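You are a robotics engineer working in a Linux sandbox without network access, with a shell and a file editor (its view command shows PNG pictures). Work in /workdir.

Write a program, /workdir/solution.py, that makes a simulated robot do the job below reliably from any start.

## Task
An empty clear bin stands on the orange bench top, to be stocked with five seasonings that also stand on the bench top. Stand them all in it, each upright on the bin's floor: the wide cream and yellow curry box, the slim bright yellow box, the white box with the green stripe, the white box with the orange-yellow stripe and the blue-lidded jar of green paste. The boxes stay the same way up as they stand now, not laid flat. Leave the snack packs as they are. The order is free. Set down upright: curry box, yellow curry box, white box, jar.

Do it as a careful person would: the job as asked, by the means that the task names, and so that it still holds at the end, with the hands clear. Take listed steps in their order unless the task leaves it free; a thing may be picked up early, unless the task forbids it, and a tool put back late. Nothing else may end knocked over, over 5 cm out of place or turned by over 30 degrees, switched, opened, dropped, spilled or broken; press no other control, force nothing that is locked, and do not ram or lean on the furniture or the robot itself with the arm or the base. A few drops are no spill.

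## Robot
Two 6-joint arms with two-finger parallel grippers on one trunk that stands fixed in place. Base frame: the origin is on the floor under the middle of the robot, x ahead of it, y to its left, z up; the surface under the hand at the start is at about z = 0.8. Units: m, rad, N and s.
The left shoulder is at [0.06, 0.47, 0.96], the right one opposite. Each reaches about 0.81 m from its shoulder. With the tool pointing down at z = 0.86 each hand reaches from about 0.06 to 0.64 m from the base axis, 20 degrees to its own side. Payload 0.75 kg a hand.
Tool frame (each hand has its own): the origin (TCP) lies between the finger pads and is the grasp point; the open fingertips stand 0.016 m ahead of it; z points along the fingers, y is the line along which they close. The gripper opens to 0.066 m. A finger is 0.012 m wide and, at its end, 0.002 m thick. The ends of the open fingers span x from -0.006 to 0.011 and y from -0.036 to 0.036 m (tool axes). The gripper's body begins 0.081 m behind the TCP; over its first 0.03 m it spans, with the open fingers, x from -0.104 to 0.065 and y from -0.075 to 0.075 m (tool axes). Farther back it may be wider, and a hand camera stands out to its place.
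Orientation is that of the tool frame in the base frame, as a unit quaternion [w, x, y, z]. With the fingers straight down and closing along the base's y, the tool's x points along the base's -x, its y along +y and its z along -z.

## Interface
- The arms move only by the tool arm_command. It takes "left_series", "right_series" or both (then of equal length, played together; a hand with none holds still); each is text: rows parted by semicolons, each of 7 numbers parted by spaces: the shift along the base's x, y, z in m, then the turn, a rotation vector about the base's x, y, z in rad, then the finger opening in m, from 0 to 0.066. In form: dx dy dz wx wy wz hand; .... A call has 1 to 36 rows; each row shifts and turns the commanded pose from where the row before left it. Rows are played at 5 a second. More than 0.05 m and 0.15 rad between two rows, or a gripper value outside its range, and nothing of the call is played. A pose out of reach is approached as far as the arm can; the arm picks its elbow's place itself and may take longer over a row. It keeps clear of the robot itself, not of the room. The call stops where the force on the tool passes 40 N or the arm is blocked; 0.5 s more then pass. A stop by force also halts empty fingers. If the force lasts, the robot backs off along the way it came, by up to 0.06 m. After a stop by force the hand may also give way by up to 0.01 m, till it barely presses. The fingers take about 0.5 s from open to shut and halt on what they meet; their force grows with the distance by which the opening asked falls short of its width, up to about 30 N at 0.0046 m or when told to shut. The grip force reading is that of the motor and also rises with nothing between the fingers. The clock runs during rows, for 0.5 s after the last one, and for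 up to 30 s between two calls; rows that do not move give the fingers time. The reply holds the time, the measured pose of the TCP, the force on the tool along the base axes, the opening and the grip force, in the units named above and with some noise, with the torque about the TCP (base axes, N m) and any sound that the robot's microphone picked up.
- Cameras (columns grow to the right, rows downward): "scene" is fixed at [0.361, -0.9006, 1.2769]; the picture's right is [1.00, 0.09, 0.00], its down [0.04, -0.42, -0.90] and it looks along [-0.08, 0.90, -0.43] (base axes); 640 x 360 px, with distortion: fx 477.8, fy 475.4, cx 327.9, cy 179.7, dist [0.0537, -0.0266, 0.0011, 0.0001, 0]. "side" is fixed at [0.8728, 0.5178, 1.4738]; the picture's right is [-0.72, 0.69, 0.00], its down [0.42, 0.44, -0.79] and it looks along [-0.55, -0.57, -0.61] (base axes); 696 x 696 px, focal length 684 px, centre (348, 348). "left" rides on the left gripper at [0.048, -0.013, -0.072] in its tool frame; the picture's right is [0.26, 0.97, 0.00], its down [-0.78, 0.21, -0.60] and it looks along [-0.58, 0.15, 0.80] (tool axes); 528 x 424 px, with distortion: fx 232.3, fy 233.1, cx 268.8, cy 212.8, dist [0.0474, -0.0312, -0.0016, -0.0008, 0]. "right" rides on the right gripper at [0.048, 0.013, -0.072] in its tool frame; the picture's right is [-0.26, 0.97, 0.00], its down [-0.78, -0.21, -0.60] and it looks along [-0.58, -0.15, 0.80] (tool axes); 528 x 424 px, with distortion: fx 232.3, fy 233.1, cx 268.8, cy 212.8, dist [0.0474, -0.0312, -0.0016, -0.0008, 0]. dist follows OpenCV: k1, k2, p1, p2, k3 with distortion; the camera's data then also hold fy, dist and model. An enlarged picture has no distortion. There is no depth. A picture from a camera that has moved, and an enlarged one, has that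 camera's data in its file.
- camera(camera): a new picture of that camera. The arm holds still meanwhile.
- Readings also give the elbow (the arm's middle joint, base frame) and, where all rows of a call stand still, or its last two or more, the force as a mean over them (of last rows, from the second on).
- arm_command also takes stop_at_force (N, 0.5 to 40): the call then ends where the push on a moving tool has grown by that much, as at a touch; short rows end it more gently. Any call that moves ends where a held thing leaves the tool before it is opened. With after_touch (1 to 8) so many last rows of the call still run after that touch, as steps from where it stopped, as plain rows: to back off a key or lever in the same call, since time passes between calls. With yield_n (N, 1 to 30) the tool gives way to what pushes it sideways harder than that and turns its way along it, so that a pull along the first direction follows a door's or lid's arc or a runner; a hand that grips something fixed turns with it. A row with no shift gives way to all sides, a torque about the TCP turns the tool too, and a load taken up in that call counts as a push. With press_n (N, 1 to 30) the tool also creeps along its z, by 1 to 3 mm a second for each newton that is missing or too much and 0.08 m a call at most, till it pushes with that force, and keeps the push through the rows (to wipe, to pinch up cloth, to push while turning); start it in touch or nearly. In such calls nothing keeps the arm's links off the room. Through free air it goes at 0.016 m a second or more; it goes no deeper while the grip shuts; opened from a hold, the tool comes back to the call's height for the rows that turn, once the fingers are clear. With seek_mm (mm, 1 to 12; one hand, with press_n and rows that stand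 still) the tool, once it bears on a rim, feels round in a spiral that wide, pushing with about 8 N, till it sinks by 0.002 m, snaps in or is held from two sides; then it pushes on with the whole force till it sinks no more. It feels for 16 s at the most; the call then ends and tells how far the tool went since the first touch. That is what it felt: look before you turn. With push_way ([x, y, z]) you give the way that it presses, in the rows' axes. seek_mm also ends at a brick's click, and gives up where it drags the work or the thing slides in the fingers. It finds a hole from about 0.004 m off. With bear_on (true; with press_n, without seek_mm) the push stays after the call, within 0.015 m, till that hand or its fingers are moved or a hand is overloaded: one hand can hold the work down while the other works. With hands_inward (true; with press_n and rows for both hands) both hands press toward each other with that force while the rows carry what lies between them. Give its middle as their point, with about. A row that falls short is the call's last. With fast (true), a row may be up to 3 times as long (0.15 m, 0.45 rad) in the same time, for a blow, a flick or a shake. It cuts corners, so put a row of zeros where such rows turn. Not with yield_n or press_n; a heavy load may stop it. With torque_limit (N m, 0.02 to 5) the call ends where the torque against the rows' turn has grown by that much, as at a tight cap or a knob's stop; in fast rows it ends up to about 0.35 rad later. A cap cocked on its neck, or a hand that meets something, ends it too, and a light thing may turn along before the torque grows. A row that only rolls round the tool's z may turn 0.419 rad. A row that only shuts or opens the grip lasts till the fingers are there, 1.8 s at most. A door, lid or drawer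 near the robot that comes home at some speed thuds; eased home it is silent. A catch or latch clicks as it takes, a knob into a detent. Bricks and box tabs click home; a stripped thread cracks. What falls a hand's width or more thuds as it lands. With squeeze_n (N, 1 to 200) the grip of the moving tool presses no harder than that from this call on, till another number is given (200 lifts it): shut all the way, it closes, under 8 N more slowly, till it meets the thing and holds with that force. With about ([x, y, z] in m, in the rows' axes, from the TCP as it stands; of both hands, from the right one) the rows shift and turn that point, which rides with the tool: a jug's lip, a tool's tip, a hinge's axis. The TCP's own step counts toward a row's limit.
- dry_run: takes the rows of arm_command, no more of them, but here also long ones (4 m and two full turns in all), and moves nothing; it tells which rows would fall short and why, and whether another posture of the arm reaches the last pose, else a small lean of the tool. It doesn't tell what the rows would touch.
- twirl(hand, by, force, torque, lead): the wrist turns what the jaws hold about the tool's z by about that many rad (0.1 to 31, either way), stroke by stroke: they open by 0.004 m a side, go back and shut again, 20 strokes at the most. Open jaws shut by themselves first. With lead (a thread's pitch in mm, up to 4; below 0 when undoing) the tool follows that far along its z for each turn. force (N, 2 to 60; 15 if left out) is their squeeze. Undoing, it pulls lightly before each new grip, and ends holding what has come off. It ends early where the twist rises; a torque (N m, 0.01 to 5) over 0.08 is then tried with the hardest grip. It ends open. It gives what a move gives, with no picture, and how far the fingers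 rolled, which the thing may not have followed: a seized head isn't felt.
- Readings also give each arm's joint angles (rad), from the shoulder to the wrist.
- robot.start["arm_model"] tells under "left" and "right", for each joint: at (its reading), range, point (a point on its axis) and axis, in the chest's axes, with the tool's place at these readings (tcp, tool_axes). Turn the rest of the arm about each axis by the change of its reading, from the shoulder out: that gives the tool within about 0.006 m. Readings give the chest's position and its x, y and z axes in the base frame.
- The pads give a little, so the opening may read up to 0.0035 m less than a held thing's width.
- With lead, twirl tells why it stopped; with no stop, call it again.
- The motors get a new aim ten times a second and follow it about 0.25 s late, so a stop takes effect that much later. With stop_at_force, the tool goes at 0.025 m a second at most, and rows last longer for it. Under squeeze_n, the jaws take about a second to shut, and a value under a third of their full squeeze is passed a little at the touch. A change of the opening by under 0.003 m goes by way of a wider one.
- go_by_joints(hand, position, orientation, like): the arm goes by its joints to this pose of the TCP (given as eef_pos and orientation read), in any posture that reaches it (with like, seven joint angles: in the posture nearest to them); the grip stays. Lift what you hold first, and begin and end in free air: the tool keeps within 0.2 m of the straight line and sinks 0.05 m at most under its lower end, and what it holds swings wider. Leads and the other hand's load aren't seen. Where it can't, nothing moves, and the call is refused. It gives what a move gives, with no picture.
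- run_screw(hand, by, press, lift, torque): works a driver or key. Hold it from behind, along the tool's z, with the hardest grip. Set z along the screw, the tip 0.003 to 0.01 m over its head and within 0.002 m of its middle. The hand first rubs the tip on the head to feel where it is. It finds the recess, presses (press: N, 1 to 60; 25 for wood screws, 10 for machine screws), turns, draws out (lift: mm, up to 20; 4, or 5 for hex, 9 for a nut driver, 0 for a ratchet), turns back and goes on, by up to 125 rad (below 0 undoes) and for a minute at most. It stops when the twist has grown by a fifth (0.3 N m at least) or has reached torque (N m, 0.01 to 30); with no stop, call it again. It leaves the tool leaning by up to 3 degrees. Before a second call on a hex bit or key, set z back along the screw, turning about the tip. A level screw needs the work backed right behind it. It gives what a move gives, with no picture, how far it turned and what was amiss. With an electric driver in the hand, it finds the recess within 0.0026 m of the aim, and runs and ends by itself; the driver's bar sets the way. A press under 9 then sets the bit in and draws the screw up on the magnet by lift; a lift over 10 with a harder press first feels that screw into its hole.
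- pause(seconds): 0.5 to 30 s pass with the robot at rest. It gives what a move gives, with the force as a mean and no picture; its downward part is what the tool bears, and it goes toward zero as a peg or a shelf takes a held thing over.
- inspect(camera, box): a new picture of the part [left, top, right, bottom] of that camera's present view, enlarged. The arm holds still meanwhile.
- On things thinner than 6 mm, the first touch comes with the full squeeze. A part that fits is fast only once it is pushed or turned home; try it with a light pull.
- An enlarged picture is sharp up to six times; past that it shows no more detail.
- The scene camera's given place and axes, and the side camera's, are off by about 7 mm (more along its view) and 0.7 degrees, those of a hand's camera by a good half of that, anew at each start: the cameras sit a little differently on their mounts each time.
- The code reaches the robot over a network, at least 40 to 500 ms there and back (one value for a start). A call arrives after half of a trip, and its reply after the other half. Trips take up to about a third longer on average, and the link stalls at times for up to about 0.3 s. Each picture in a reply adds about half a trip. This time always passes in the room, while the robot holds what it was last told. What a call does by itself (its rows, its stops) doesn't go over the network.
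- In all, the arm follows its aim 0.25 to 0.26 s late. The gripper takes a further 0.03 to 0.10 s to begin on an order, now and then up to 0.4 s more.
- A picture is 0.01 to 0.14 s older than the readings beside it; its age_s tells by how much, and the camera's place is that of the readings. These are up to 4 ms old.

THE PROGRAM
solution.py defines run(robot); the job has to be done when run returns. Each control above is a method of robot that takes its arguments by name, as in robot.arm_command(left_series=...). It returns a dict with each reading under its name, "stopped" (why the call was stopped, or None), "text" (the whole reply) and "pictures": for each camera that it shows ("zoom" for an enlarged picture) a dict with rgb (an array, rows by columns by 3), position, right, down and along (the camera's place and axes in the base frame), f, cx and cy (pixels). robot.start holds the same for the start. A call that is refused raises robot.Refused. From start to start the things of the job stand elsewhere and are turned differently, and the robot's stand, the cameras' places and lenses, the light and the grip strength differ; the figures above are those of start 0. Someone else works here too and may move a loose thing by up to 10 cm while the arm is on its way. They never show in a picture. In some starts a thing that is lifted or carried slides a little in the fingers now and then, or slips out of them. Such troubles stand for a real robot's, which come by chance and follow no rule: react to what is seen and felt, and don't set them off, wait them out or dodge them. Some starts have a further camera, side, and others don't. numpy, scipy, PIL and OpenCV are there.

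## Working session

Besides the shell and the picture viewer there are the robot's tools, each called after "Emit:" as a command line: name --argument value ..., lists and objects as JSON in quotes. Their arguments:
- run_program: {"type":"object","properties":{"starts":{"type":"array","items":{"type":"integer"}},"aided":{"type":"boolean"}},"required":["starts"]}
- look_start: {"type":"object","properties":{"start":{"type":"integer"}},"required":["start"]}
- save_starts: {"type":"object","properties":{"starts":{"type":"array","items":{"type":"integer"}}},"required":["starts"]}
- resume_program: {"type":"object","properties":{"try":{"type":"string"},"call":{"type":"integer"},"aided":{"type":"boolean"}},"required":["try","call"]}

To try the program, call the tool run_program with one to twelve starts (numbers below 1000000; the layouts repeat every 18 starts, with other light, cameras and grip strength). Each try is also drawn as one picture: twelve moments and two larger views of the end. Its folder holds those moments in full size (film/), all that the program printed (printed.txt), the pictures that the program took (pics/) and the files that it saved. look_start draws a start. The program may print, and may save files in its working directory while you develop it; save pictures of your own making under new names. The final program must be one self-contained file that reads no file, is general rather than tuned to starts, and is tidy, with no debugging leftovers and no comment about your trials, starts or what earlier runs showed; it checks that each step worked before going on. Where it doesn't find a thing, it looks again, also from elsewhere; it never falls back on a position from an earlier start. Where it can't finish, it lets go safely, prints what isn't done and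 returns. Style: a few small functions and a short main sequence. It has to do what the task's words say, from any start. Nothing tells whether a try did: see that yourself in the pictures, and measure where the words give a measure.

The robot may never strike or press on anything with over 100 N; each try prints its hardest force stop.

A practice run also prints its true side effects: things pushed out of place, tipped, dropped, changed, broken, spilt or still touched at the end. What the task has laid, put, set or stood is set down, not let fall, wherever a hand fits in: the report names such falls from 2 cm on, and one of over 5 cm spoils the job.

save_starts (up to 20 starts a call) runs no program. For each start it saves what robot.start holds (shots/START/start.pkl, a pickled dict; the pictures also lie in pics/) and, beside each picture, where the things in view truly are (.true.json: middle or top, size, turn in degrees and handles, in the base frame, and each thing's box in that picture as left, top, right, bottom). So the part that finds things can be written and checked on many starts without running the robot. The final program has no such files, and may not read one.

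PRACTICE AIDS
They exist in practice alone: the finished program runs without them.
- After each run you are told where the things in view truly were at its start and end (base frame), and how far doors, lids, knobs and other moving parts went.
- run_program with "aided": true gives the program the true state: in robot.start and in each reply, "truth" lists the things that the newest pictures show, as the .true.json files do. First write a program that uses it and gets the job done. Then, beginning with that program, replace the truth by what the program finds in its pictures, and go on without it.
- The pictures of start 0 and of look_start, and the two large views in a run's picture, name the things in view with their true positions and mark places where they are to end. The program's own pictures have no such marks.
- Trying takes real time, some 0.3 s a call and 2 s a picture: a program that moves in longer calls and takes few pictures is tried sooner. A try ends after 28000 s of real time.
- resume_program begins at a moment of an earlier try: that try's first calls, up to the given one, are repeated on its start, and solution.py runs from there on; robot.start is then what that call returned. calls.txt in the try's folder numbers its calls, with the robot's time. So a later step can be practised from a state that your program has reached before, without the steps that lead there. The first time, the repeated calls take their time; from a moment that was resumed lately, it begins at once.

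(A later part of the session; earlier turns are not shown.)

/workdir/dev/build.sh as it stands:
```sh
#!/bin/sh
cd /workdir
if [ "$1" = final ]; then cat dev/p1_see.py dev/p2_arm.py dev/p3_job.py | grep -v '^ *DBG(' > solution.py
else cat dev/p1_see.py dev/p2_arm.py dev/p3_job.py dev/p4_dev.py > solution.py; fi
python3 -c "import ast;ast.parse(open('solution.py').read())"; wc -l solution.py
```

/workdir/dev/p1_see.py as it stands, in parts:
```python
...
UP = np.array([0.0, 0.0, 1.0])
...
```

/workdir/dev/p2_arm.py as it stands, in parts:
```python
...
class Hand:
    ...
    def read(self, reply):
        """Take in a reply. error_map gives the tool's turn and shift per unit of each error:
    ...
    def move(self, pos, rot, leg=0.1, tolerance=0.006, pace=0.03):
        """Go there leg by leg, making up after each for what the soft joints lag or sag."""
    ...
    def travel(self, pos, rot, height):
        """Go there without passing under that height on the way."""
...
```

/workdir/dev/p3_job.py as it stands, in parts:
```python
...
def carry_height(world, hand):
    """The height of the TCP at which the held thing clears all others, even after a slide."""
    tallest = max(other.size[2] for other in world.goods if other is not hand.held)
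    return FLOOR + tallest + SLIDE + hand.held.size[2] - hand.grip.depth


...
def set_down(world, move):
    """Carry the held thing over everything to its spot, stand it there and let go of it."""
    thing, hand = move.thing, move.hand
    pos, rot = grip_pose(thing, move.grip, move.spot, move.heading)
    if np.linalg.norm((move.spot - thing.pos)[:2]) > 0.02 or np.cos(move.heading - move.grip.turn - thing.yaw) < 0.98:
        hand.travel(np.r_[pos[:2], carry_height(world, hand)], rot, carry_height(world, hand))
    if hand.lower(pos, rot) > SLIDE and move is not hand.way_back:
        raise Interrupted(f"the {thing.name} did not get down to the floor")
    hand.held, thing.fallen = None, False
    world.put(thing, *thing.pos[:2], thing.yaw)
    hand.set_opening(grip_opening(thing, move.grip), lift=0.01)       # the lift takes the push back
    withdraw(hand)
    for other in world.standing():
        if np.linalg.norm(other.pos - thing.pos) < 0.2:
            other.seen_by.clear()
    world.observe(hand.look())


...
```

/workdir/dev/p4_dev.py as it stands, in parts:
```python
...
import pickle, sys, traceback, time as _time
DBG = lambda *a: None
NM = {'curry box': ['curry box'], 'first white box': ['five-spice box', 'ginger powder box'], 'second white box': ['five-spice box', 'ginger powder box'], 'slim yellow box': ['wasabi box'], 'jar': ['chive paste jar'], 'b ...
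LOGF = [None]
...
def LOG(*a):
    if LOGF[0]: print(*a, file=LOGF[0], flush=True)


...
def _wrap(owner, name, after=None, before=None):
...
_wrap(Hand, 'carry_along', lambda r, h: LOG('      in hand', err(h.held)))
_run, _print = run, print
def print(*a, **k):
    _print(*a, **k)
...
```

```bash
cd /workdir; python3 - <<'E'
def edit(p,pairs):
    s=open(p).read()
    for a,b in pairs:
        assert s.count(a)==1,a
        s=s.replace(a,b)
    open(p,'w').write(s)
edit('dev/p4_dev.py',[("DBG = lambda *a: None\n","DBG = lambda *a: LOG('SLID', *a) if len(a) > 1 and isinstance(a[1], str) and a[1] == 'slid' else None\nSHALLOW = True\n"),
("_run, _print = run, print\n",'''NOW = [None]
_wrap(globals(), 'take', before=lambda w, m: NOW.__setitem__(0, m))
def _shallow(h, opening, lift=0):
    m = NOW[0]
    if SHALLOW and opening == 0 and len(m.thing.tried) == 1:
        pos, rot = h.pose
        h.move(pos + (m.grip.depth + 0.007 * np.cos(m.grip.lean) + 0.001) * UP, rot, leg=0.025, tolerance=0.002, pace=0.012)
_wrap(Hand, 'set_opening', before=_shallow)
_run, _print = run, print
''')])
edit('dev/p3_job.py',[('''    if np.linalg.norm((move.spot - thing.pos)[:2]) > 0.02 or np.cos(move.heading - move.grip.turn - thing.yaw) < 0.98:
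        hand.travel(np.r_[pos[:2], carry_height(world, hand)], rot, carry_height(world, hand))
''','''    away, turn = (move.spot - thing.pos)[:2], move.heading - move.grip.turn - thing.yaw
    if np.linalg.norm(away) > 0.025 or np.cos(turn) < 0.96:
        height = carry_height(world, hand)
        hand.travel(np.r_[pos[:2], height], rot, height)
''')])
E
sed -i 's/^SHALLOW = True/SHALLOW = False/' dev/p4_dev.py; dev/build.sh; python3 dev/mock.py 0 slide:chive:0.012:0 ; grep "SLID\|PRINT" /tmp/mock0.txt | tr '\n' ';';  sed -i 's/^SHALLOW = False/SHALLOW = True/' dev/p4_dev.py; dev/build.sh; python3 dev/mock.py 2;  grep "SLID\|PRINT" /tmp/mock2.txt | tr '\n' ';'
```

```text
1165 solution.py
All five stand in the bin.
0 cpu 51 robot 293 calls 211 pics 49 in bin 5 ['trouble slide:chive:0.012:0'] {'cu': (10, 117), 'wa': (14, 197), 'fi': (14, 97), 'gi': (14, 142), 'ch': (10, 244), 'em': (14, 73)}
SLID curry box slid 2 0.41 0.93;SLID curry box slid 2 0.41 0.93;SLID curry box slid 3 0.41 0.93;SLID curry box slid 2 0.41 0.93;SLID first white box slid 4 0.0 0.96;SLID first white box slid 1 0.0 0.97;SLID first white box slid 3 0.0 0.98;SLID first white box slid 4 0.0 1.0;SLID second white box slid 2 0.39 1.0;SLID second white box slid 6 0.39 0.97;SLID second white box slid 6 0.39 0.87;SLID second white box slid 5 0.39 0.84;SLID slim yellow box slid 2 0.38 1.0;SLID slim yellow box slid 2 0.38 1.0;SLID slim yellow box slid 2 0.38 1.0;SLID slim yellow box slid 2 0.38 1.0;SLID jar slid 0 0.24 1.0;SLID jar slid 0 0.24 1.0;SLID jar slid 0 0.24 1.0;SLID jar slid 0 0.24 1.0;PRINT All five stand in the bin.;1165 solution.py
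Step given up: the fingers missed the curry box
Step given up: the fingers missed the first white box
Step given up: the fingers missed the second white box
Step given up: the fingers missed the slim yellow box
Step given up: the fingers missed the jar
All five stand in the bin.
2 cpu 99 robot 450 calls 348 pics 83 in bin 5 [] {'cu': (15, 80), 'wa': (12, 294), 'fi': (15, 238), 'gi': (14, 201), 'ch': (10, 375), 'em': (16, 258)}
PRINT Step given up: the fingers missed the curry box;SLID curry box slid 2 -0.05 1.0;SLID curry box slid 2 -0.05 1.0;SLID curry box slid 2 -0.05 1.0;SLID curry box slid 2 -0.05 1.0;PRINT Step given up: the fingers missed the first white box;SLID first white box slid 6 0.11 0.89;SLID first white box slid 6 0.11 0.84;SLID first white box slid 8 0.11 0.77;SLID first white box slid 0 0.11 0.77;PRINT Step given up: the fingers missed the second white box;SLID second white box slid 6 0.42 0.78;SLID second white box slid 1 0.41 0.91;SLID second white box slid 3 0.41 1.0;SLID second white box slid 4 0.41 1.0;PRINT Step given up: the fingers missed the slim yellow box;SLID slim yellow box slid 1 0.14 1.0;SLID slim yellow box slid 1 0.2 1.0;SLID slim yellow box slid 1 0.25 1.0;SLID slim yellow box slid 1 0.29 1.0;PRINT Step given up: the fingers missed the jar;SLID jar slid 0 0.22 1.0;SLID jar slid 0 0.22 1.0;SLID jar slid 0 0.22 1.0;SLID jar slid 0 0.22 1.0;PRINT All five stand in the bin.;
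```

Emit:
run_program --starts '[50,188,9,16]' --aided true

```text
start 50: the program ran to its end; ended at 587 s after 394 calls; force stops 0; side effects: none; picture: runs/019_start50/film.png
truly, at the start (base frame, m): curry box middle [0.281, 0.194, 0.836], turned 171.0 degrees; empty bin top [0.44, 0.002, 0.804], turned -90.0 degrees; wasabi box middle [0.482, 0.179, 0.857], turned -115.0 degrees; five-spice box middle [0.392, -0.206, 0.835], turned -65.0 degrees; ginger powder box middle [0.563, -0.187, 0.835], turned -58.0 degrees; chive paste jar middle [0.351, 0.457, 0.861], turned 84.0 degrees; empty bin middle [0.44, 0.002, 0.85], turned -90.0 degrees
truly, at the end (base frame, m): curry box middle [0.39, 0.035, 0.84], turned 180.0 degrees; empty bin top [0.44, 0.002, 0.804], turned -90.0 degrees; wasabi box middle [0.392, 0.086, 0.861], turned -89.0 degrees; five-spice box middle [0.476, -0.034, 0.839], turned -90.0 degrees; ginger powder box middle [0.387, -0.046, 0.839], turned -89.0 degrees; chive paste jar middle [0.502, 0.061, 0.865], turned 54.0 degrees
truly, parts that move: left bench drawer slides from 0 (shut) to 380 (open) mm: 0 at the start, 0 to 0 on the way, 0 at the end; right bench drawer slides from 0 (shut) to 380 (open) mm: 0 at the start, 0 to 0 on the way, 0 at the end
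Step given up: the curry box slid to the fingertips
Step given up: the first white box slid to the fingertips
Step given up: the second white box slid to the fingertips
Step given up: the slim yellow box slid to the fingertips
Step given up: the jar slid to the fingertips
All five stand in the bin.

start 188: the program ran to its end; ended at 1095 s after 605 calls; force stops 0; side effects: none; picture: runs/019_start188/film.png
truly, at the start (base frame, m): curry box middle [0.485, 0.125, 0.836], turned -70.0 degrees; empty bin top [0.386, -0.112, 0.804], turned 4.0 degrees; wasabi box middle [0.588, 0.172, 0.857], turned -91.0 degrees; five-spice box middle [0.366, -0.477, 0.835], turned -145.0 degrees; ginger powder box middle [0.538, -0.329, 0.835], turned 31.0 degrees; chive paste jar middle [0.444, 0.322, 0.861], turned 107.0 degrees; empty bin middle [0.386, -0.112, 0.85], turned 4.0 degrees; left bench drawer middle [0.47, 0.23, 0.645], slid to 0.0 (shut 0.0, open 0.38)
truly, at the end (base frame, m): curry box middle [0.345, -0.064, 0.84], turned -85.0 degrees; empty bin top [0.386, -0.112, 0.804], turned 4.0 degrees; wasabi box middle [0.415, -0.034, 0.861], turned -177.0 degrees; five-spice box middle [0.43, -0.081, 0.839], turned -176.0 degrees; ginger powder box middle [0.402, -0.171, 0.839], turned 94.0 degrees; chive paste jar middle [0.327, -0.167, 0.865], turned 79.0 degrees
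truly, parts that move: left bench drawer slides from 0 (shut) to 380 (open) mm: 0 at the start, 0 to 0 on the way, 0 at the end; right bench drawer slides from 0 (shut) to 380 (open) mm: 0 at the start, 0 to 0 on the way, 0 at the end; scan key slides from 0 (shut) to 2 (open) mm: -0 at the start, -0 to -0 on the way, -0 at the end
Step given up: the curry box slid to the fingertips
Step given up: the curry box slipped out
Step given up: the curry box slid to the fingertips
Step given up: the first white box slid to the fingertips
Step given up: the first white box slipped out
Step given up: the second white box slid to the fingertips
Step given up: the slim yellow box slid to the fingertips
Step given up: the slim yellow box slid to the fingertips
Step given up: the jar slid to the fingertips
Step given up: the jar is not where it was
All five stand in the bin.

start 9: the program ran to its end; ended at 715 s after 423 calls; force stops 0; side effects: none; picture: runs/019_start9/film.png
truly, at the start (base frame, m): curry box middle [0.327, 0.33, 0.836], turned -134.0 degrees; empty bin top [0.404, 0.001, 0.804], turned -96.0 degrees; wasabi box middle [0.507, 0.188, 0.857], turned -124.0 degrees; five-spice box middle [0.306, -0.387, 0.835], turned 55.0 degrees; ginger powder box middle [0.503, -0.358, 0.835], turned -165.0 degrees; chive paste jar middle [0.524, 0.32, 0.861], turned -87.0 degrees; empty bin middle [0.404, 0.001, 0.85], turned -96.0 degrees
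truly, at the end (base frame, m): curry box middle [0.446, 0.036, 0.84], turned 174.0 degrees; empty bin top [0.404, 0.001, 0.804], turned -96.0 degrees; wasabi box middle [0.314, -0.014, 0.861], turned -97.0 degrees; five-spice box middle [0.448, -0.053, 0.839], turned 84.0 degrees; ginger powder box middle [0.36, -0.043, 0.839], turned -96.0 degrees; chive paste jar middle [0.335, 0.072, 0.865], turned -153.0 degrees
truly, parts that move: left bench drawer slides from 0 (shut) to 380 (open) mm: 0 at the start, 0 to 0 on the way, 0 at the end; right bench drawer slides from 0 (shut) to 380 (open) mm: 0 at the start, 0 to 0 on the way, 0 at the end; scan key slides from 0 (shut) to 2 (open) mm: -0 at the start, -0 to -0 on the way, -0 at the end
Step given up: the curry box slid to the fingertips
Step given up: the first white box slid to the fingertips
Step given up: the second white box slid to the fingertips
Step given up: the slim yellow box slid to the fingertips
Step given up: the jar slid to the fingertips
All five stand in the bin.

start 16: the program ran to its end; ended at 784 s after 499 calls; force stops 0; side effects: none; picture: runs/019_start16/film.png
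truly, at the start (base frame, m): curry box middle [0.315, 0.296, 0.836], turned 18.0 degrees; empty bin top [0.496, -0.079, 0.804], turned 68.0 degrees; wasabi box middle [0.539, 0.274, 0.857], turned -106.0 degrees; five-spice box middle [0.358, -0.298, 0.835], turned -177.0 degrees; ginger powder box middle [0.624, -0.306, 0.835], turned -21.0 degrees; chive paste jar middle [0.602, 0.373, 0.861], turned 50.0 degrees; empty bin middle [0.496, -0.079, 0.85], turned 68.0 degrees; right bench drawer middle [0.47, -0.35, 0.645], slid to 0.0 (shut 0.0, open 0.38); cocoa biscuit pack middle [0.749, -0.072, 0.81], turned 34.0 degrees
truly, at the end (base frame, m): curry box middle [0.459, -0.009, 0.84], turned -22.0 degrees; empty bin top [0.496, -0.079, 0.804], turned 68.0 degrees; wasabi box middle [0.406, -0.04, 0.861], turned -112.0 degrees; five-spice box middle [0.461, -0.103, 0.839], turned -112.0 degrees; ginger powder box middle [0.537, -0.131, 0.839], turned -21.0 degrees; chive paste jar middle [0.388, -0.111, 0.865], turned -47.0 degrees
truly, parts that move: right bench drawer slides from 0 (shut) to 380 (open) mm: 0 at the start, 0 to 0 on the way, 0 at the end; left bench drawer slides from 0 (shut) to 380 (open) mm: 0 at the start, 0 to 0 on the way, 0 at the end; scan key slides from 0 (shut) to 2 (open) mm: -0 at the start, -0 to -0 on the way, -0 at the end
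Step given up: the curry box slid to the fingertips
Step given up: the first white box slid to the fingertips
Step given up: the second white box slid to the fingertips
Step given up: the slim yellow box slid to the fingertips
Step given up: the slim yellow box slid to the fingertips
Step given up: the slim yellow box slid to the fingertips
Step given up: the jar slid to the fingertips
All five stand in the bin.
```

```bash
cd /workdir; ls; ls dev; ls runs | tail -30; wc -l dev/p*.py; cat dev/build.sh; cat dev/p4_dev.py
```

```text
dev
pics
runs
shots
solution.py
start0
build.sh
c0.png
c1.png
c10.png
c4.png
calib.py
calib0.pkl
calib1.pkl
calib10.pkl
calib4.pkl
casts.py
colours.py
cover.py
errmodel.py
events.py
finds.py
finds2.py
hands.png
held.py
held2.py
held3.py
inhand.py
kin.py
lay.py
letgo.py
m.png
m0.png
m18.png
m2.png
mock.py
mont.py
motion_part.py
moved.py
o0.txt
o1.txt
o10.txt
o4.txt
outl.py
p1_old.py
p1_see.py
p2_arm.py
p2_old.py
p3_job.py
p3_old.py
p4_dev.py
perturb.py
pics.py
points.py
ranges.py
replay.py
scenes0.png
scenes1.png
searchstat.py
searchstat2.py
sh_31r.png
sh_3l.png
sh_44l.png
shifts.py
show.py
sides.png
slides.py
stats.py
stats2.py
stats3.py
t1.py
t2.py
test_hand.py
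test_moved.py
test_plan.py
test_see.py
tips.py
track.py
v0_24.png
v0_27.png
v0_4.png
v1_4.png
v1_6.png
v4_0.png
v4_23.png
v4_31.png
v4_4.png
v4_5.png
011_start34
011_start35
012_start36
012_start37
012_start38
012_start39
012_start40
012_start41
012_start42
012_start43
012_start44
012_start45
012_start46
012_start47
013_start48
013_start49
013_start50
013_start51
013_start52
013_start53
013_start54
013_start55
013_start56
013_start57
013_start58
013_start59
019_start16
019_start188
019_start50
019_start9
   402 dev/p1_old.py
   501 dev/p1_see.py
   356 dev/p2_arm.py
   346 dev/p2_old.py
   212 dev/p3_job.py
   180 dev/p3_old.py
    96 dev/p4_dev.py
    32 dev/perturb.py
     5 dev/pics.py
    17 dev/points.py
  2147 total
#!/bin/sh
cd /workdir
if [ "$1" = final ]; then cat dev/p1_see.py dev/p2_arm.py dev/p3_job.py | grep -v '^ *DBG(' > solution.py
else cat dev/p1_see.py dev/p2_arm.py dev/p3_job.py dev/p4_dev.py > solution.py; fi
python3 -c "import ast;ast.parse(open('solution.py').read())"; wc -l solution.py


# ================================================================ development only
import pickle, sys, traceback, time as _time
DBG = lambda *a: LOG('SLID', *a) if len(a) > 1 and isinstance(a[1], str) and a[1] == 'slid' else None
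SHALLOW = True
NM = {'curry box': ['curry box'], 'first white box': ['five-spice box', 'ginger powder box'], 'second white box': ['five-spice box', 'ginger powder box'], 'slim yellow box': ['wasabi box'], 'jar': ['chive paste jar'], 'bin': ['empty bin']}
LOGF = [None]
TRUTH = {}


def LOG(*a):
    if LOGF[0]: print(*a, file=LOGF[0], flush=True)


def err(t):
    cs = [TRUTH[n] for n in NM[t.name] if n in TRUTH]
    if t.pos is None: return t.name[:2] + '?'
    if not cs: return '%s[%d,%d,%d]' % (t.name[:2], *(t.pos[:2] * 1000).round(), np.degrees(t.yaw))
    mid = t.pos + t.rot.apply([0, 0, t.size[2] / 2])
    c = min(cs, key=lambda c: np.linalg.norm(mid - c['centre']))
    d = (mid - c['centre']) * 1000
    y = (np.degrees(t.yaw) - c['yaw'] + 90) % 180 - 90
    return '%s(%d,%d,%d%s%s)' % (t.name[:2], *d.round(), '' if t.name == 'jar' else ',%d' % round(y), ' T%d' % c['tilt'] if c.get('tilt', 0) > 1.5 else '')


class Spy:
    def __init__(s, robot):
        s.robot, s.start, s.Refused, s.calls = robot, robot.start, robot.Refused, []
        TRUTH.update({t['name']: t for t in s.start.get('truth', []) if 'centre' in t})

    def __getattr__(s, name):
        def call(**k):
            r = getattr(s.robot, name)(**k)
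            TRUTH.update({t['name']: t for t in r.get('truth') or [] if 'centre' in t})
            s.calls.append((name, k, r))
            if name == 'arm_command':
                h = [x for x in ('left', 'right') if x + '_series' in k][0]
                rows = np.array([[float(v) for v in row.split()] for row in k[h + '_series'].split(';')])
                extra = [l for l in r['text'].split('\n') if not l.startswith(('time', 'left_', 'right_', 'chest')) and 'joints allow' not in l]
                LOG('  #%d t%.1f %s n%d d%s -> %s gap%.1f F%s %s %s' % (len(s.calls), r['time'], h[0], len(rows), (rows[:, :3].sum(0) * 1000).round().astype(int).tolist(), (np.array(r[h + '_eef_pos']) * 1000).round(1).tolist(), r[h + '_finger_gap'] * 1000, np.round(r[h + '_wrist_force']).astype(int).tolist(), r['stopped'] or '', extra or ''))
            return r
        return call


def _wrap(owner, name, after=None, before=None):
    old = owner[name] if isinstance(owner, dict) else getattr(owner, name)

    def new(*a, **k):
        if before: before(*a, **k)
        r = old(*a, **k)
        if after: after(r, *a, **k)
        return r
    owner.__setitem__(name, new) if isinstance(owner, dict) else setattr(owner, name, new)


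SPY, VIEWS = [None], []
def _view(r, v, h, pic):
    v.n = len(SPY[0].calls); v.truth = dict(TRUTH); v.pic = pic
    if getattr(h, 'held', None): LOG('held #%d' % v.n, err(h.held), np.round([np.degrees(h.grip.lean), h.grip.depth * 1e3, h.grip.back * 1e3], 1))
def _obs(seen, w, v):
    keep = dict(TRUTH); TRUTH.update(v.truth)
    LOG('see #%d %s:' % (v.n, v.hand.name[0]), ' '.join(err(t) for t in seen)); TRUTH.update(keep)
    if HOOK[0]: HOOK[0](w, v, seen)
HOOK = [None]
_wrap(View, '__init__', _view)
_wrap(World, 'observe', _obs)
_wrap(Hand, 'move', lambda r, h, pos, rot, *a, **k: LOG('  move res', ((h.pose[0] - pos) * 1000).round(1), round(np.degrees((h.pose[1] * rot.inv()).magnitude()), 1)))
_wrap(globals(), 'arrange', lambda P, *a, **k: LOG('plan', P and '|'.join('%s %s l%d d%d b%d t%d c%.2f @%d,%d h%d' % (m.thing.name[:2], m.hand.name[0], round(np.degrees(m.grip.lean)), m.grip.depth * 1e3, m.grip.back * 1e3, np.degrees(m.grip.turn), m.cost, *(m.spot[:2] * 1e3), np.degrees(m.heading)) for m in P)))
_wrap(globals(), 'find_camera_shift', lambda r, *a: LOG('shift', None if r is None else (r * 1000).round(1)))
for _n in ('take', 'set_down', 'confirm'):
    _wrap(globals(), _n, before=lambda *a, _n=_n, **k: LOG('==', _n, getattr(a[1], 'name', '')[:2]))
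_wrap(Hand, 'lower', lambda r, h, pos, rot: LOG('== let_go', err(h.held), 'res', ((h.pose[0] - pos) * 1000).round(1)))
_wrap(Hand, 'carry_along', lambda r, h: LOG('      in hand', err(h.held)))
NOW = [None]
_wrap(globals(), 'take', before=lambda w, m: NOW.__setitem__(0, m))
def _shallow(h, opening, lift=0):
    m = NOW[0]
    if SHALLOW and opening == 0 and len(m.thing.tried) == 1:
        pos, rot = h.pose
        h.move(pos + (m.grip.depth + 0.007 * np.cos(m.grip.lean) + 0.001) * UP, rot, leg=0.025, tolerance=0.002, pace=0.012)
_wrap(Hand, 'set_opening', before=_shallow)
_run, _print = run, print
def print(*a, **k):
    _print(*a, **k)
    if 'file' not in k: LOG('PRINT', *a)


def run(robot, log='log.txt', save=True):
    LOGF[0] = open(log, 'w')
    SPY[0] = spy = Spy(robot)
    try:
        _run(spy)
    except Exception:
        LOG(traceback.format_exc()); print('CRASH', traceback.format_exc()[-200:])
    if save: pickle.dump((spy.start, spy.calls), open('log.pkl', 'wb'))
```

```bash
cd /workdir; cat dev/p1_see.py
```

```text
"""Stand five seasonings upright in the clear bin.

The hand cameras find the things by fitting their known shapes to edges in the pictures. The same
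fits measure how far each arm truly is from its readings, and every move is corrected by that.
The things go in one at a time, the low boxes first, each to a spot that leaves the others room.
"""
import copy
import functools
import itertools
from collections import namedtuple

import cv2
import numpy as np
from scipy.spatial.transform import Rotation as Rot

BENCH = 0.8                              # height of the bench top
BENCH_ORANGE = 0.54                      # its green/red ratio
WORK_AREA = ((0.14, 0.72), (-0.62, 0.60))
BIN_SIZE = (0.238, 0.275, 0.1)           # between the middles of the walls, and up to the rim
FLOOR = BENCH + 0.004                    # height of the bin's floor
LID_RADIUS, LID_HEIGHT = 0.0255, 0.015
GOODS = {                                # length, thickness, height; blue/green ratio of the top
    "curry box": ((0.125, 0.027, 0.072), (0.44, 0.74)),
    "first white box": ((0.105, 0.030, 0.070), (0.78, 1.15)),
    "second white box": ((0.105, 0.030, 0.070), (0.78, 1.15)),
    "slim yellow box": ((0.045, 0.030, 0.115), (0.0, 0.48)),
    "jar": ((0.062, 0.062, 0.122), (1.25, 9.0)),
}
OPEN = 0.066
UP = np.array([0.0, 0.0, 1.0])

# Spreads of what is estimated, each as turns (rad) and then shifts (m).
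ARM_SPREAD = [0.02] * 3 + [0.05] * 3 + [0.005] * 3 + [0.008] * 3 + [0.001] * 3
PICTURE_SPREAD = [0.003] * 3 + [0.001] * 3
FOUND_SPREAD = [0.004, 0.004, 0.15, 0.04, 0.04, 0.001]
CREEP_SPREAD = [0.0, 0.0, 0.02, 0.0007, 0.0007, 0.0]
WIDE_FIT, SHORT_FIT = (8, 6, 4, 3, 2, 2), (8, 5, 3, 2)     # pixels searched in each round of a fit


def turn_z(angle):
    return Rot.from_rotvec(np.multiply.outer(angle, UP))


def ramp(value, low, high):
    return np.clip((value - low) / (high - low), 0, 1)


def circle(radius, count):
    return turn_z(np.arange(count) * 2 * np.pi / count).apply([radius, 0, 0])


# ---------------------------------------------------------------- shapes

def prism_edges(corners, low, high, step, uprights=True):
    """Points on a prism's edges, as rows of: point, tangent, normals of the two faces there."""
    rows = []
    ways = np.roll(corners, -1, axis=0) - corners
    normals = np.cross(ways, UP) / np.linalg.norm(ways, axis=1, keepdims=True)
    for i, (corner, way) in enumerate(zip(corners, ways)):
        edges = [(corner + high * UP, way, UP), (corner + low * UP, way, -UP)]
        if uprights:
            edges.append((corner + low * UP, (high - low) * UP, normals[i - 1]))
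        for start, along, other in edges:
            length = np.linalg.norm(along)
            count = max(1, round(length / step))
            rows += [[start + along * (k + 0.5) / count, along / length, normals[i], other]
                     for k in range(count)]
    return np.array(rows)


class Thing:
    """A thing of the job. Its origin is the middle of its foot; pos is None while it is lost."""

    def __init__(self, name, size, tint, slot):
        self.name, self.size, self.tint = name, np.array(size), tint
        self.kind = name.split()[-1]         # box, jar or bin
        self.slot = np.arange(slot, slot + 6)
        self.pos, self.rot = None, Rot.identity()
        self.seen_by = set()                 # the hands that have seen it since it may have moved
        self.tried = []                      # the grips with which it was approached
        self.fallen = False                  # slipped from a hand, and not set down since
        self.sought = False                  # looked for from everywhere since it was lost
        if self.kind == "jar":
            self.edges = prism_edges(circle(LID_RADIUS, 28), size[2] - LID_HEIGHT, size[2], 0.01, False)
        else:
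            corners = np.array([[1, -1, 0], [1, 1, 0], [-1, 1, 0], [-1, -1, 0]]) * self.size / 2
            foot, step = (FLOOR - BENCH, 0.014) if self.kind == "bin" else (0, 0.007)
            self.edges = prism_edges(corners, foot, size[2], step)
        self.on_rim = self.edges[:, 3, 2] > 0.5
        rim = self.edges[self.on_rim][::2]
        self.top = np.vstack([rim[:, 0] - 0.005 * rim[:, 2], [size[2] * UP]])

    @property
    def yaw(self):
        return self.rot.as_euler("ZYX")[0]

    def lose(self):
        self.pos, self.sought = None, False

    def on_outline(self, eye):
        """Which edge points lie on the outline, for eyes given in the thing's own frame."""
        sight = eye[..., None, :] - self.edges[:, 0]
        first, second = ((sight * self.edges[:, k]).sum(-1) > 0 for k in (2, 3))
        return (first != second) | (self.kind == "bin")

    def entry(self, eye, points):
        """At what share of the way from the eye to each point that line meets the thing, if at all."""
        axes = self.rot.as_matrix()
        faces = np.array([[-0.5, -0.5, 0], [0.5, 0.5, 1]]) * self.size + [[-0.002], [0.002]]
        shares = (faces[:, None] - (eye - self.pos) @ axes) / ((points - eye) @ axes + 1e-12)
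        enter, leave = shares.min(0).max(-1), shares.max(0).min(-1)
        return np.where(np.maximum(enter, 0) < leave, enter, np.inf)


# ---------------------------------------------------------------- pictures

# Edge points in sight, their pixels per metre, and the distance to and contrast of the edge found.
Match = namedtuple("Match", "points gains offsets contrast in_sight support backed")
# Shares: of the rim in sight, of that on edges, of the top in its colour, of the outline on the bench.
Evidence = namedtuple("Evidence", "in_sight support colour backed")


class View:
    """One picture of a hand's camera, with colour ratios that do not depend on shade."""

    def __init__(self, hand, picture):
        self.hand, self.error_map = hand, hand.error_map
        self.read_pos, self.read_rot = hand.read_pos, hand.read_rot
        axes = Rot.from_matrix(np.array([picture[k] for k in ("right", "down", "along")]).T)
        self.mount_rot = self.read_rot.inv() * axes
        self.mount_pos = self.read_rot.inv().apply(picture["position"] - self.read_pos)
        self.focal = np.array([picture["f"], picture.get("fy", picture["f"])])
        self.centre = np.array([picture["cx"], picture["cy"]])
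        self.aim(np.zeros(6))
        lens = np.vstack([np.c_[np.diag(self.focal), self.centre], UP])
        rgb = cv2.undistort(picture["rgb"], lens, np.array(picture.get("dist", np.zeros(5)), float))
        self.rgb = rgb = cv2.GaussianBlur(np.float32(rgb * hand.colour_gains), (0, 0), 0.7) + 5
        self.red, green, blue = cv2.split(rgb)
        self.pale = np.clip(green / self.red, 0.35, 1.05)      # low on the orange bench
        self.ground = cv2.morphologyEx(self.pale, cv2.MORPH_OPEN, np.ones((9, 9)))
        self.blue, self.tint = 2 * blue / rgb.sum(2), blue / green
        self.orange = ramp(self.pale, 0.8, 0.7) * ramp(self.red, 70, 90)
        self.light = rgb.max(2) / np.average(self.red + 1, weights=self.orange + 1e-6)
        self.clear = 1 - cv2.dilate(np.float32(self.light < 0.36), np.ones((5, 5)))    # not a finger
        self.likenesses, self.others = {}, []

    def aim(self, slack):
        """Place the camera by the arm's known errors and a further error of this picture alone."""
        error = self.error_map @ self.hand.errors + slack
        self.tool_pos = self.read_pos + error[3:]
        self.tool_rot = Rot.from_rotvec(error[:3]) * self.read_rot
        self.eye = self.tool_pos + self.tool_rot.apply(self.mount_pos + self.hand.camera_shift)
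        self.axes = (self.tool_rot * self.mount_rot).as_matrix()

    def project(self, points):
        local = (points - self.eye) @ self.axes
        return local[..., :2] / np.maximum(local[..., 2:], 0.005) * self.focal + self.centre

    def at(self, image, points):
        return sample(image, self.project(points))

    def likeness(self, thing):
        """How well each pixel has the colour of the thing's top, or of the bin's thin edges."""
        if thing.tint not in self.likenesses:
            if thing.kind == "bin":
                lines = ramp(self.pale - self.ground, 0.04, 0.14) * ramp(self.ground, 0.85, 0.7)
                like = cv2.GaussianBlur(cv2.dilate(lines * self.clear, np.ones((5, 5))), (0, 0), 2.5)
            else:
                low, high = thing.tint
                like = ramp(self.pale, 0.72, 0.86) * ramp(self.light, 0.45, 0.6)
                like *= ramp(self.tint, low - 0.06, low + 0.02) * ramp(self.tint, high + 0.06, high - 0.02)
            self.likenesses[thing.tint] = np.float32(like)
        return self.likenesses[thing.tint]

    def outline_image(self, thing):
        """An image in which the thing is brighter than what lies behind it."""
        return self.blue if thing.kind == "jar" else self.pale

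    def unhidden(self, thing, points, beyond):
        """Which lines of sight to these points meet no other thing, up to that share of their length."""
        entries = [other.entry(self.eye, points) for other in self.others if other.name != thing.name]
        return np.min(entries + [np.full(len(points), np.inf)], axis=0) > beyond

    def across_edges(self, points, tangents, outward):
        """The picture's outward direction across each edge, and its pixels per metre of shift."""
        pixels = self.project(points)
        slopes = np.stack([(self.project(points + 1e-4 * e) - pixels) / 1e-4 for e in np.eye(3)], 1)
        along, outward = (np.einsum("ni,nij->nj", way, slopes) for way in (tangents, outward))
        across = along[:, ::-1] * [1, -1] / (np.linalg.norm(along, axis=1, keepdims=True) + 1e-9)
        across *= np.where((across * outward).sum(1, keepdims=True) < 0, -1, 1)
        return across, np.einsum("nij,nj->ni", slopes, across)

    def edge_contrast(self, thing, lines, rim):
        """Along lines of half pixels, less six at each end: how much each looks like the thing's edge.
        The rim of a box's top shows against anything, the rest of its outline against the bench."""
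        profile = sample(self.outline_image(thing), lines)
        if thing.kind == "bin":
            return 1.5 * (profile[:, 6:-6] - np.maximum(profile[:, :-12], profile[:, 12:]))
        if thing.kind == "box":
            top = thing.pos + thing.rot.apply(thing.top)
            weights = self.at(self.likeness(thing), top) * self.unhidden(thing, top, 1) + 1e-6
            colour = np.average(self.at(self.rgb, top), 0, weights) + 1
            unlike = np.linalg.norm(sample(self.rgb, lines[rim]) - colour, axis=-1)
            profile[rim] = -unlike / np.linalg.norm(colour)
        return profile[:, 3:-9] - profile[:, 9:-3]

    def match_edges(self, thing, span):
        """Look for the thing's edges in the picture, up to span pixels from where they are expected."""
        box = thing.kind == "box"
        outline = thing.on_outline(thing.rot.inv().apply(self.eye - thing.pos))
        shown = outline | thing.on_rim & box
        edges = thing.edges[shown] @ thing.rot.as_matrix().T
        rim, outline = thing.on_rim[shown], outline[shown]
        points = thing.pos + edges[:, 0]
        across, gains = self.across_edges(points, edges[:, 1], edges[:, 2] + edges[:, 3] * outline[:, None])
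        steps = np.arange(-span - 3, span + 3.1, 0.5)
        lines = self.project(points)[:, None] + steps[:, None] * across[:, None]
        clear = sample(self.clear, lines[:, 6:-6]) > 0.9
        offsets, contrast = find_peaks(self.edge_contrast(thing, lines, rim) * clear, steps[6:-6])
        seen, alone = clear[:, 2 * span] & self.unhidden(thing, points, 1), self.unhidden(thing, points, 9)
        on_bench = sample(self.orange, lines[:, -1]) > 0.5
        if thing.kind == "bin":
            seen &= alone & (self.at(self.ground, points) < 0.8)
        elif box:
            seen &= rim & outline & alone | (rim | on_bench & alone) & (contrast > 0.09)
        good = abs(offsets) < np.maximum(0.001 * np.linalg.norm(gains, axis=1), 1.5)
        good &= contrast > (0.06 if thing.kind == "bin" else 0.09)
        judged = rim | (not box)
        support = good[seen & judged].sum() / max((seen & judged).sum(), 8)
        return Match(points[seen], gains[seen], offsets[seen], contrast[seen], seen[judged].mean(), support,
                     (on_bench | ~alone)[outline].mean() if box else 1.0)

    def evidence(self, thing):
        match, colour = self.match_edges(thing, 3), 1.0
        if thing.kind != "bin":
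            top = thing.pos + thing.rot.apply(thing.top)
            clear = self.at(self.clear, top) * self.unhidden(thing, top, 1)
            colour = self.at(self.likeness(thing), top) @ clear / max(clear.sum(), 3)
        return Evidence(match.in_sight, match.support, colour, match.backed)

    def shows_slid(self, thing, most):
        """Whether the top of a held thing shows more than that far below where it was gripped."""
        outline = thing.on_outline(thing.rot.inv().apply(self.eye - thing.pos))
        edges, like = thing.edges[thing.on_rim & outline] @ thing.rot.as_matrix().T, self.likeness(thing)
        slides = np.arange(0, most + 0.02, 0.001)
        points = thing.pos + edges[:, 0] - slides[:, None, None] * UP
        margin = 0.002 * (edges[:, 2] + edges[:, 3])
        scores = (self.at(like, points - margin) - self.at(like, points + margin)).mean(1)
        DBG(thing.name, 'slid', scores.argmax(), round(scores[slides > most].max(), 2), round(scores[slides <= most].max(), 2))
        return scores[slides > most].max() > scores[slides <= most].max() + 0.05

    def likely_spots(self, thing):
        """Spots on the bench that are worth rating; near the thing's last place, if it has one."""
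        step = 0.012 if thing.kind == "bin" else 0.005
        spots = np.stack(np.meshgrid(*(np.arange(*r, step) for r in WORK_AREA), BENCH), -1).reshape(-1, 3)
        keep = np.linalg.norm(spots - self.eye, axis=1) < 0.003 * self.focal[0]
        if thing.pos is not None:
            keep &= np.linalg.norm(spots - thing.pos, axis=1) < 0.14
        if thing.kind == "bin":
            keep &= (abs(spots[:, 1]) < 0.35) & (abs(spots[:, 0] - 0.42) < 0.22)
        else:
            keep &= self.at(cv2.blur(self.likeness(thing), (3, 3)), spots + thing.size[2] * UP) > 0.6
            keep &= self.at(self.orange, spots[:, None] + circle(0.045, 12)).mean(1) > 0.2
        return spots[keep]

    def rate(self, thing, spots, rot):
        """A rough score of the thing standing at each of the spots."""
        some = slice(None, None, 3 if thing.kind == "jar" else 2)
        edges, like = thing.edges[some], self.likeness(thing)
        points = spots[:, None] + rot.apply(edges[:, 0])
        if thing.kind == "bin":
            return self.at(like, points).mean(1) * 2
        outline = thing.on_outline(rot.inv().apply(self.eye - spots))[:, some]
        margin, image = 0.004 * rot.apply(edges[:, 2] + edges[:, 3]), self.outline_image(thing)
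        step = ramp(self.at(image, points - margin) - self.at(image, points + margin), 0.03, 0.25)
        step *= self.at(self.clear, points + margin)
        top = self.at(like, spots[:, None] + rot.apply(thing.top)).mean(1)
        return top * (step * outline).sum(1) / outline.sum(1)

    def guesses(self, thing, count):
        """The best few upright poses for the thing, as rows of x, y and yaw."""
        spots, found = self.likely_spots(thing), []
        if not len(spots):
            return found
        yaws = np.linspace(0, np.pi, {"bin": 45, "box": 24, "jar": 1}[thing.kind], endpoint=False)
        scores = np.array([self.rate(thing, spots, turn_z(yaw)) for yaw in yaws])
        while len(found) < count and scores.max() > 0.2:
            turn, spot = np.unravel_index(scores.argmax(), scores.shape)
            found.append([*spots[spot, :2], yaws[turn]])
            scores[np.ix_(abs(np.sin(yaws - yaws[turn])) < 0.4,
                          np.linalg.norm(spots - spots[spot], axis=1) < 0.025)] = 0
        return found


def sample(image, pixels):
    grid = pixels.reshape(len(pixels), -1, 2).astype(np.float32)
    return cv2.remap(image, grid, None, cv2.INTER_LINEAR).reshape(pixels.shape[:-1] + image.shape[2:])


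def find_peaks(rows, steps):
    """The place and the height of each row's peak, with those near the middle preferred."""
    peak = steps[(rows * np.exp(-0.5 * (steps / steps[-1]) ** 2)).argmax(1)]
    near = np.maximum(rows, 0) ** 4 * (abs(steps - peak[:, None]) <= 1.5)
    return near @ steps / (near.sum(1) + 1e-12), near.max(1) ** 0.25


def white_balance(rgb):
    """Gains that take a camera's warm or cool cast out, judged by the orange of the bench."""
    red, green, blue = cv2.split(cv2.blur(rgb, (3, 3)) + 5.0)
    bench = (green < 0.8 * red) & (blue < 0.7 * green) & (red > 70)
    cast = np.percentile((green / red)[bench], 25) / BENCH_ORANGE if bench.any() else 1.0
    return cast ** np.array([1, 0, -0.55])


def find_camera_shift(views):
    """How far the camera sits off its mount, from where the open fingertips show; zero if unclear."""
    red = np.max([view.red for view in views], axis=0)
    view, between_tips, rays = views[0], np.array([0.007, 0, 0.014]), []
    for side in (-1, 1):
        tip = view.tool_pos + view.tool_rot.apply(between_tips + [0, side * 0.0335, 0])
        corner = view.project(tip).astype(int) - 35
        patch = cv2.resize(red[corner[1]:, corner[0]:][:70, :70], None, fx=4, fy=4)
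        dark = patch < 0.7 * np.percentile(patch, 3) + 0.3 * np.percentile(patch, 90)
        _, labels, stats, _ = cv2.connectedComponentsWithStats(dark.astype(np.uint8))
        if len(stats) < 2:
            return np.zeros(3)
        pixels = np.argwhere(labels == 1 + stats[1:, cv2.CC_STAT_AREA].argmax())[:, ::-1]
        reach = pixels @ [-side, -1]
        pixel = corner + (pixels[reach >= reach.max() - 2].mean(0) + 0.5) / 4 - 0.5
        rays.append(view.mount_rot.apply([*(pixel - view.centre) / view.focal, 1]))
    depths, misfit = np.linalg.lstsq(np.c_[-rays[0], rays[1]], [0, 0.067, 0], rcond=None)[:2]
    shift = between_tips - view.mount_pos - depths @ rays / 2
    return shift if np.linalg.norm(shift) < 0.022 and misfit[0] < 0.003 ** 2 else np.zeros(3)


# ---------------------------------------------------------------- what is known

class World:
    """The poses of the things and the errors of both arms, with their joint covariance."""

    def __init__(self, robot):
        self.robot = robot
        self.hands = [Hand(robot, "left", range(6, 21)), Hand(robot, "right", range(21, 36))]
        self.bin = Thing("bin", BIN_SIZE, None, 36)
        self.goods = [Thing(name, *GOODS[name], 42 + 6 * i) for i, name in enumerate(GOODS)]
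        self.things = self.goods + [self.bin]
        self.cov = np.diag(np.square(PICTURE_SPREAD + 2 * ARM_SPREAD + 6 * FOUND_SPREAD))

    def standing(self):
        held = [hand.held for hand in self.hands]
        return [thing for thing in self.things if thing.pos is not None and thing not in held]

    def stocked(self, thing):
        """Whether the thing was set down in the bin, and stands there as far as is known."""
        return thing in self.standing() and not thing.fallen and self.depth_in_bin(thing.pos) > 0

    def depth_in_bin(self, points):
        """How far inside the bin's walls the points lie, seen from above."""
        if self.bin.pos is None:
            return -1.0
        local = (points - self.bin.pos) @ self.bin.rot.as_matrix()
        return (self.bin.size[:2] / 2 - abs(local[..., :2])).min(-1)

    def reset(self, slot, spread):
        self.cov[slot] = self.cov[:, slot] = 0
        self.cov[slot, slot] = np.square(spread)

    def put(self, thing, x, y, yaw):
        """Begin anew with the thing standing about there."""
        inside = thing.kind != "bin" and self.depth_in_bin(np.array([x, y, BENCH])) > 0
        thing.pos, thing.rot = np.array([x, y, FLOOR if inside else BENCH]), turn_z(yaw)
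        self.reset(thing.slot, FOUND_SPREAD)

    def doubt(self):
        """After a mishap: trust the arms' errors less, and ask for a new look at everything."""
        for hand in self.hands:
            self.cov[hand.slot, hand.slot] += 0.05 * np.square(ARM_SPREAD)
        for thing in self.standing():
            thing.seen_by.clear()
            if not self.stocked(thing):
                self.put(thing, *thing.pos[:2], thing.yaw)

    def sensitivity(self, view, thing, points, gains):
        """How points of the thing shift in the picture with each of the estimated errors."""
        rows = np.zeros((len(points), len(self.cov)))
        rows[:, :6] = -np.c_[np.cross(points - view.tool_pos, gains), gains]
        rows[:, view.hand.slot] = rows[:, :6] @ view.error_map
        rows[:, thing.slot] = np.c_[np.cross(points - thing.pos, gains), gains]
        return rows

    def vagueness(self, view, thing):
        """How far the thing may well stand from where this camera expects it."""
        rows = self.sensitivity(view, thing, np.tile(thing.pos, (2, 1)), np.eye(3)[:2])
        return np.sqrt(np.trace(rows @ self.cov @ rows.T))

    def refine(self, view, things, span, state):
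        """One robust least-squares round: the changes that put the things' edges on the picture's."""
        matches = [view.match_edges(thing, span) for thing in things]
        rows = np.vstack([self.sensitivity(view, t, m.points, m.gains) for t, m in zip(things, matches)])
        wanted = np.concatenate([match.offsets for match in matches]) + rows @ state
        weights = ramp(np.concatenate([match.contrast for match in matches]), 0.06, 0.2)
        for tolerance in span * np.array([1, 0.6, 0.4, 0.4]):
            trust = weights / (1 + ((wanted - rows @ state) / tolerance) ** 2) ** 2
            cov = np.linalg.solve(np.eye(len(state)) + self.cov @ (rows.T * trust) @ rows, self.cov)
            state = cov @ (rows.T @ (trust * wanted))
        return state, (cov + cov.T) / 2

    def fit(self, view, things, spans, keep=True, bin_shift=(0, 0)):
        """Move the camera and these things till they match the picture; with keep, all else follows."""
        self.reset(np.arange(6), PICTURE_SPREAD)
        hand, errors, state = view.hand, view.hand.errors, np.zeros(len(self.cov))
        poses = {thing: (thing.pos, thing.rot) for thing in things + self.standing()}

        def apply(changed):
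            hand.errors = errors + state[hand.slot]
            view.aim(state[:6])
            for thing in changed:
                thing.pos = poses[thing][0] + state[thing.slot[3:]]
                thing.rot = Rot.from_rotvec(state[thing.slot[:3]]) * poses[thing][1]

        state[self.bin.slot[3:5]] = bin_shift
        apply(things)
        for span in spans:
            state, cov = self.refine(view, things, span, state)
            apply(things)
        hand.errors = errors
        if keep:
            self.cov = cov
            for other in self.hands:
                other.errors = other.errors + state[other.slot]
            apply(poses)

    def try_out(self, view, thing, spans):
        """The evidence for the thing after a fit of its own that changes nothing."""
        trial = copy.copy(thing)
        self.fit(view, [trial], spans, keep=False)
        evidence = view.evidence(trial)
        view.aim(np.zeros(6))
        return evidence

    def track(self, view):
        """The things that show where they are expected, and those that should but do not."""
        seen, doubted = [], []
        for thing in self.standing():
            self.cov[thing.slot, thing.slot] += np.square(CREEP_SPREAD)
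            in_sight, support, colour, _ = self.try_out(view, thing, SHORT_FIT)
            DBG(thing.name,'track',view.hand.name,1,round(in_sight,2),round(support,2),round(colour,2),round(self.vagueness(view, thing)*1e3,1))
            if thing.kind == "bin" and self.vagueness(view, thing) > 0.012:
                doubted.append(thing)            # its parallel edges could be mixed up
            elif in_sight > 0.35 and support > (0.7 if thing.kind == "bin" else 0.6) and colour > 0.7:
                seen.append(thing)
            elif in_sight > 0.35 and np.linalg.norm(thing.pos - view.eye) < 0.002 * view.focal[0]:
                doubted.append(thing)
        return seen, doubted

    def search(self, view, thing):
        """The rough pose at which the picture clearly shows the thing, apart from the others; or None."""
        least_sight, best_score = (0.5, 0.34) if thing.kind == "bin" else (0.7, 0.68)
        taken = [(other.pos, 0.03 + self.vagueness(view, other)) for other in view.others]
        best, cov = None, self.cov
        for guess in view.guesses(thing, 5):
            trial, self.cov = copy.copy(thing), cov.copy()
            self.put(trial, *guess)
            if thing.kind == "bin" or all(np.linalg.norm(trial.pos - pos) > room for pos, room in taken):
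                in_sight, support, colour, backed = self.try_out(view, trial, WIDE_FIT)
                DBG(thing.name,np.round(guess,3),1,1,round(in_sight,2),round(support,2),round(colour,2),round(backed,2))
                score = support ** 2 * in_sight ** 0.5
                if in_sight > least_sight and colour > 0.9 and backed > 0.65 and score > best_score:
                    best, best_score = guess, score
        self.cov = cov
        return best

    def observe(self, view):
        """Update everything from one picture, and return the things that it shows."""
        view.others, bin_shift = [thing for thing in self.goods if thing.pos is not None], (0, 0)
        seen, doubted = self.track(view)
        view.others = [thing for thing in view.others if thing not in doubted]
        for thing in doubted + [thing for thing in self.things if thing.pos is None]:
            guess = self.search(view, thing)
            if guess is None:
                continue
            if (thing.kind == "bin" and thing in doubted
                    and np.hypot(*guess[:2] - thing.pos[:2]) < 3 * self.vagueness(view, thing)):
                bin_shift = guess[:2] - thing.pos[:2]        # it has not moved: the arm is off
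            else:
                self.put(thing, *guess)
            seen.append(thing)
            if thing.kind != "bin":
                view.others.append(thing)
        if seen:
            self.fit(view, seen, WIDE_FIT, bin_shift=bin_shift)
        for thing in seen:
            thing.seen_by.add(view.hand)
        self.drop_doubles()
        return [thing for thing in seen if thing.pos is not None]

    def drop_doubles(self):
        """Where two things seem to stand in one place, one of them has yet to be found."""
        for pair in itertools.combinations(self.goods, 2):
            if set(pair) <= set(self.standing()) and np.linalg.norm(pair[0].pos - pair[1].pos) < 0.025:
                min(pair, key=self.stocked).lose()
```

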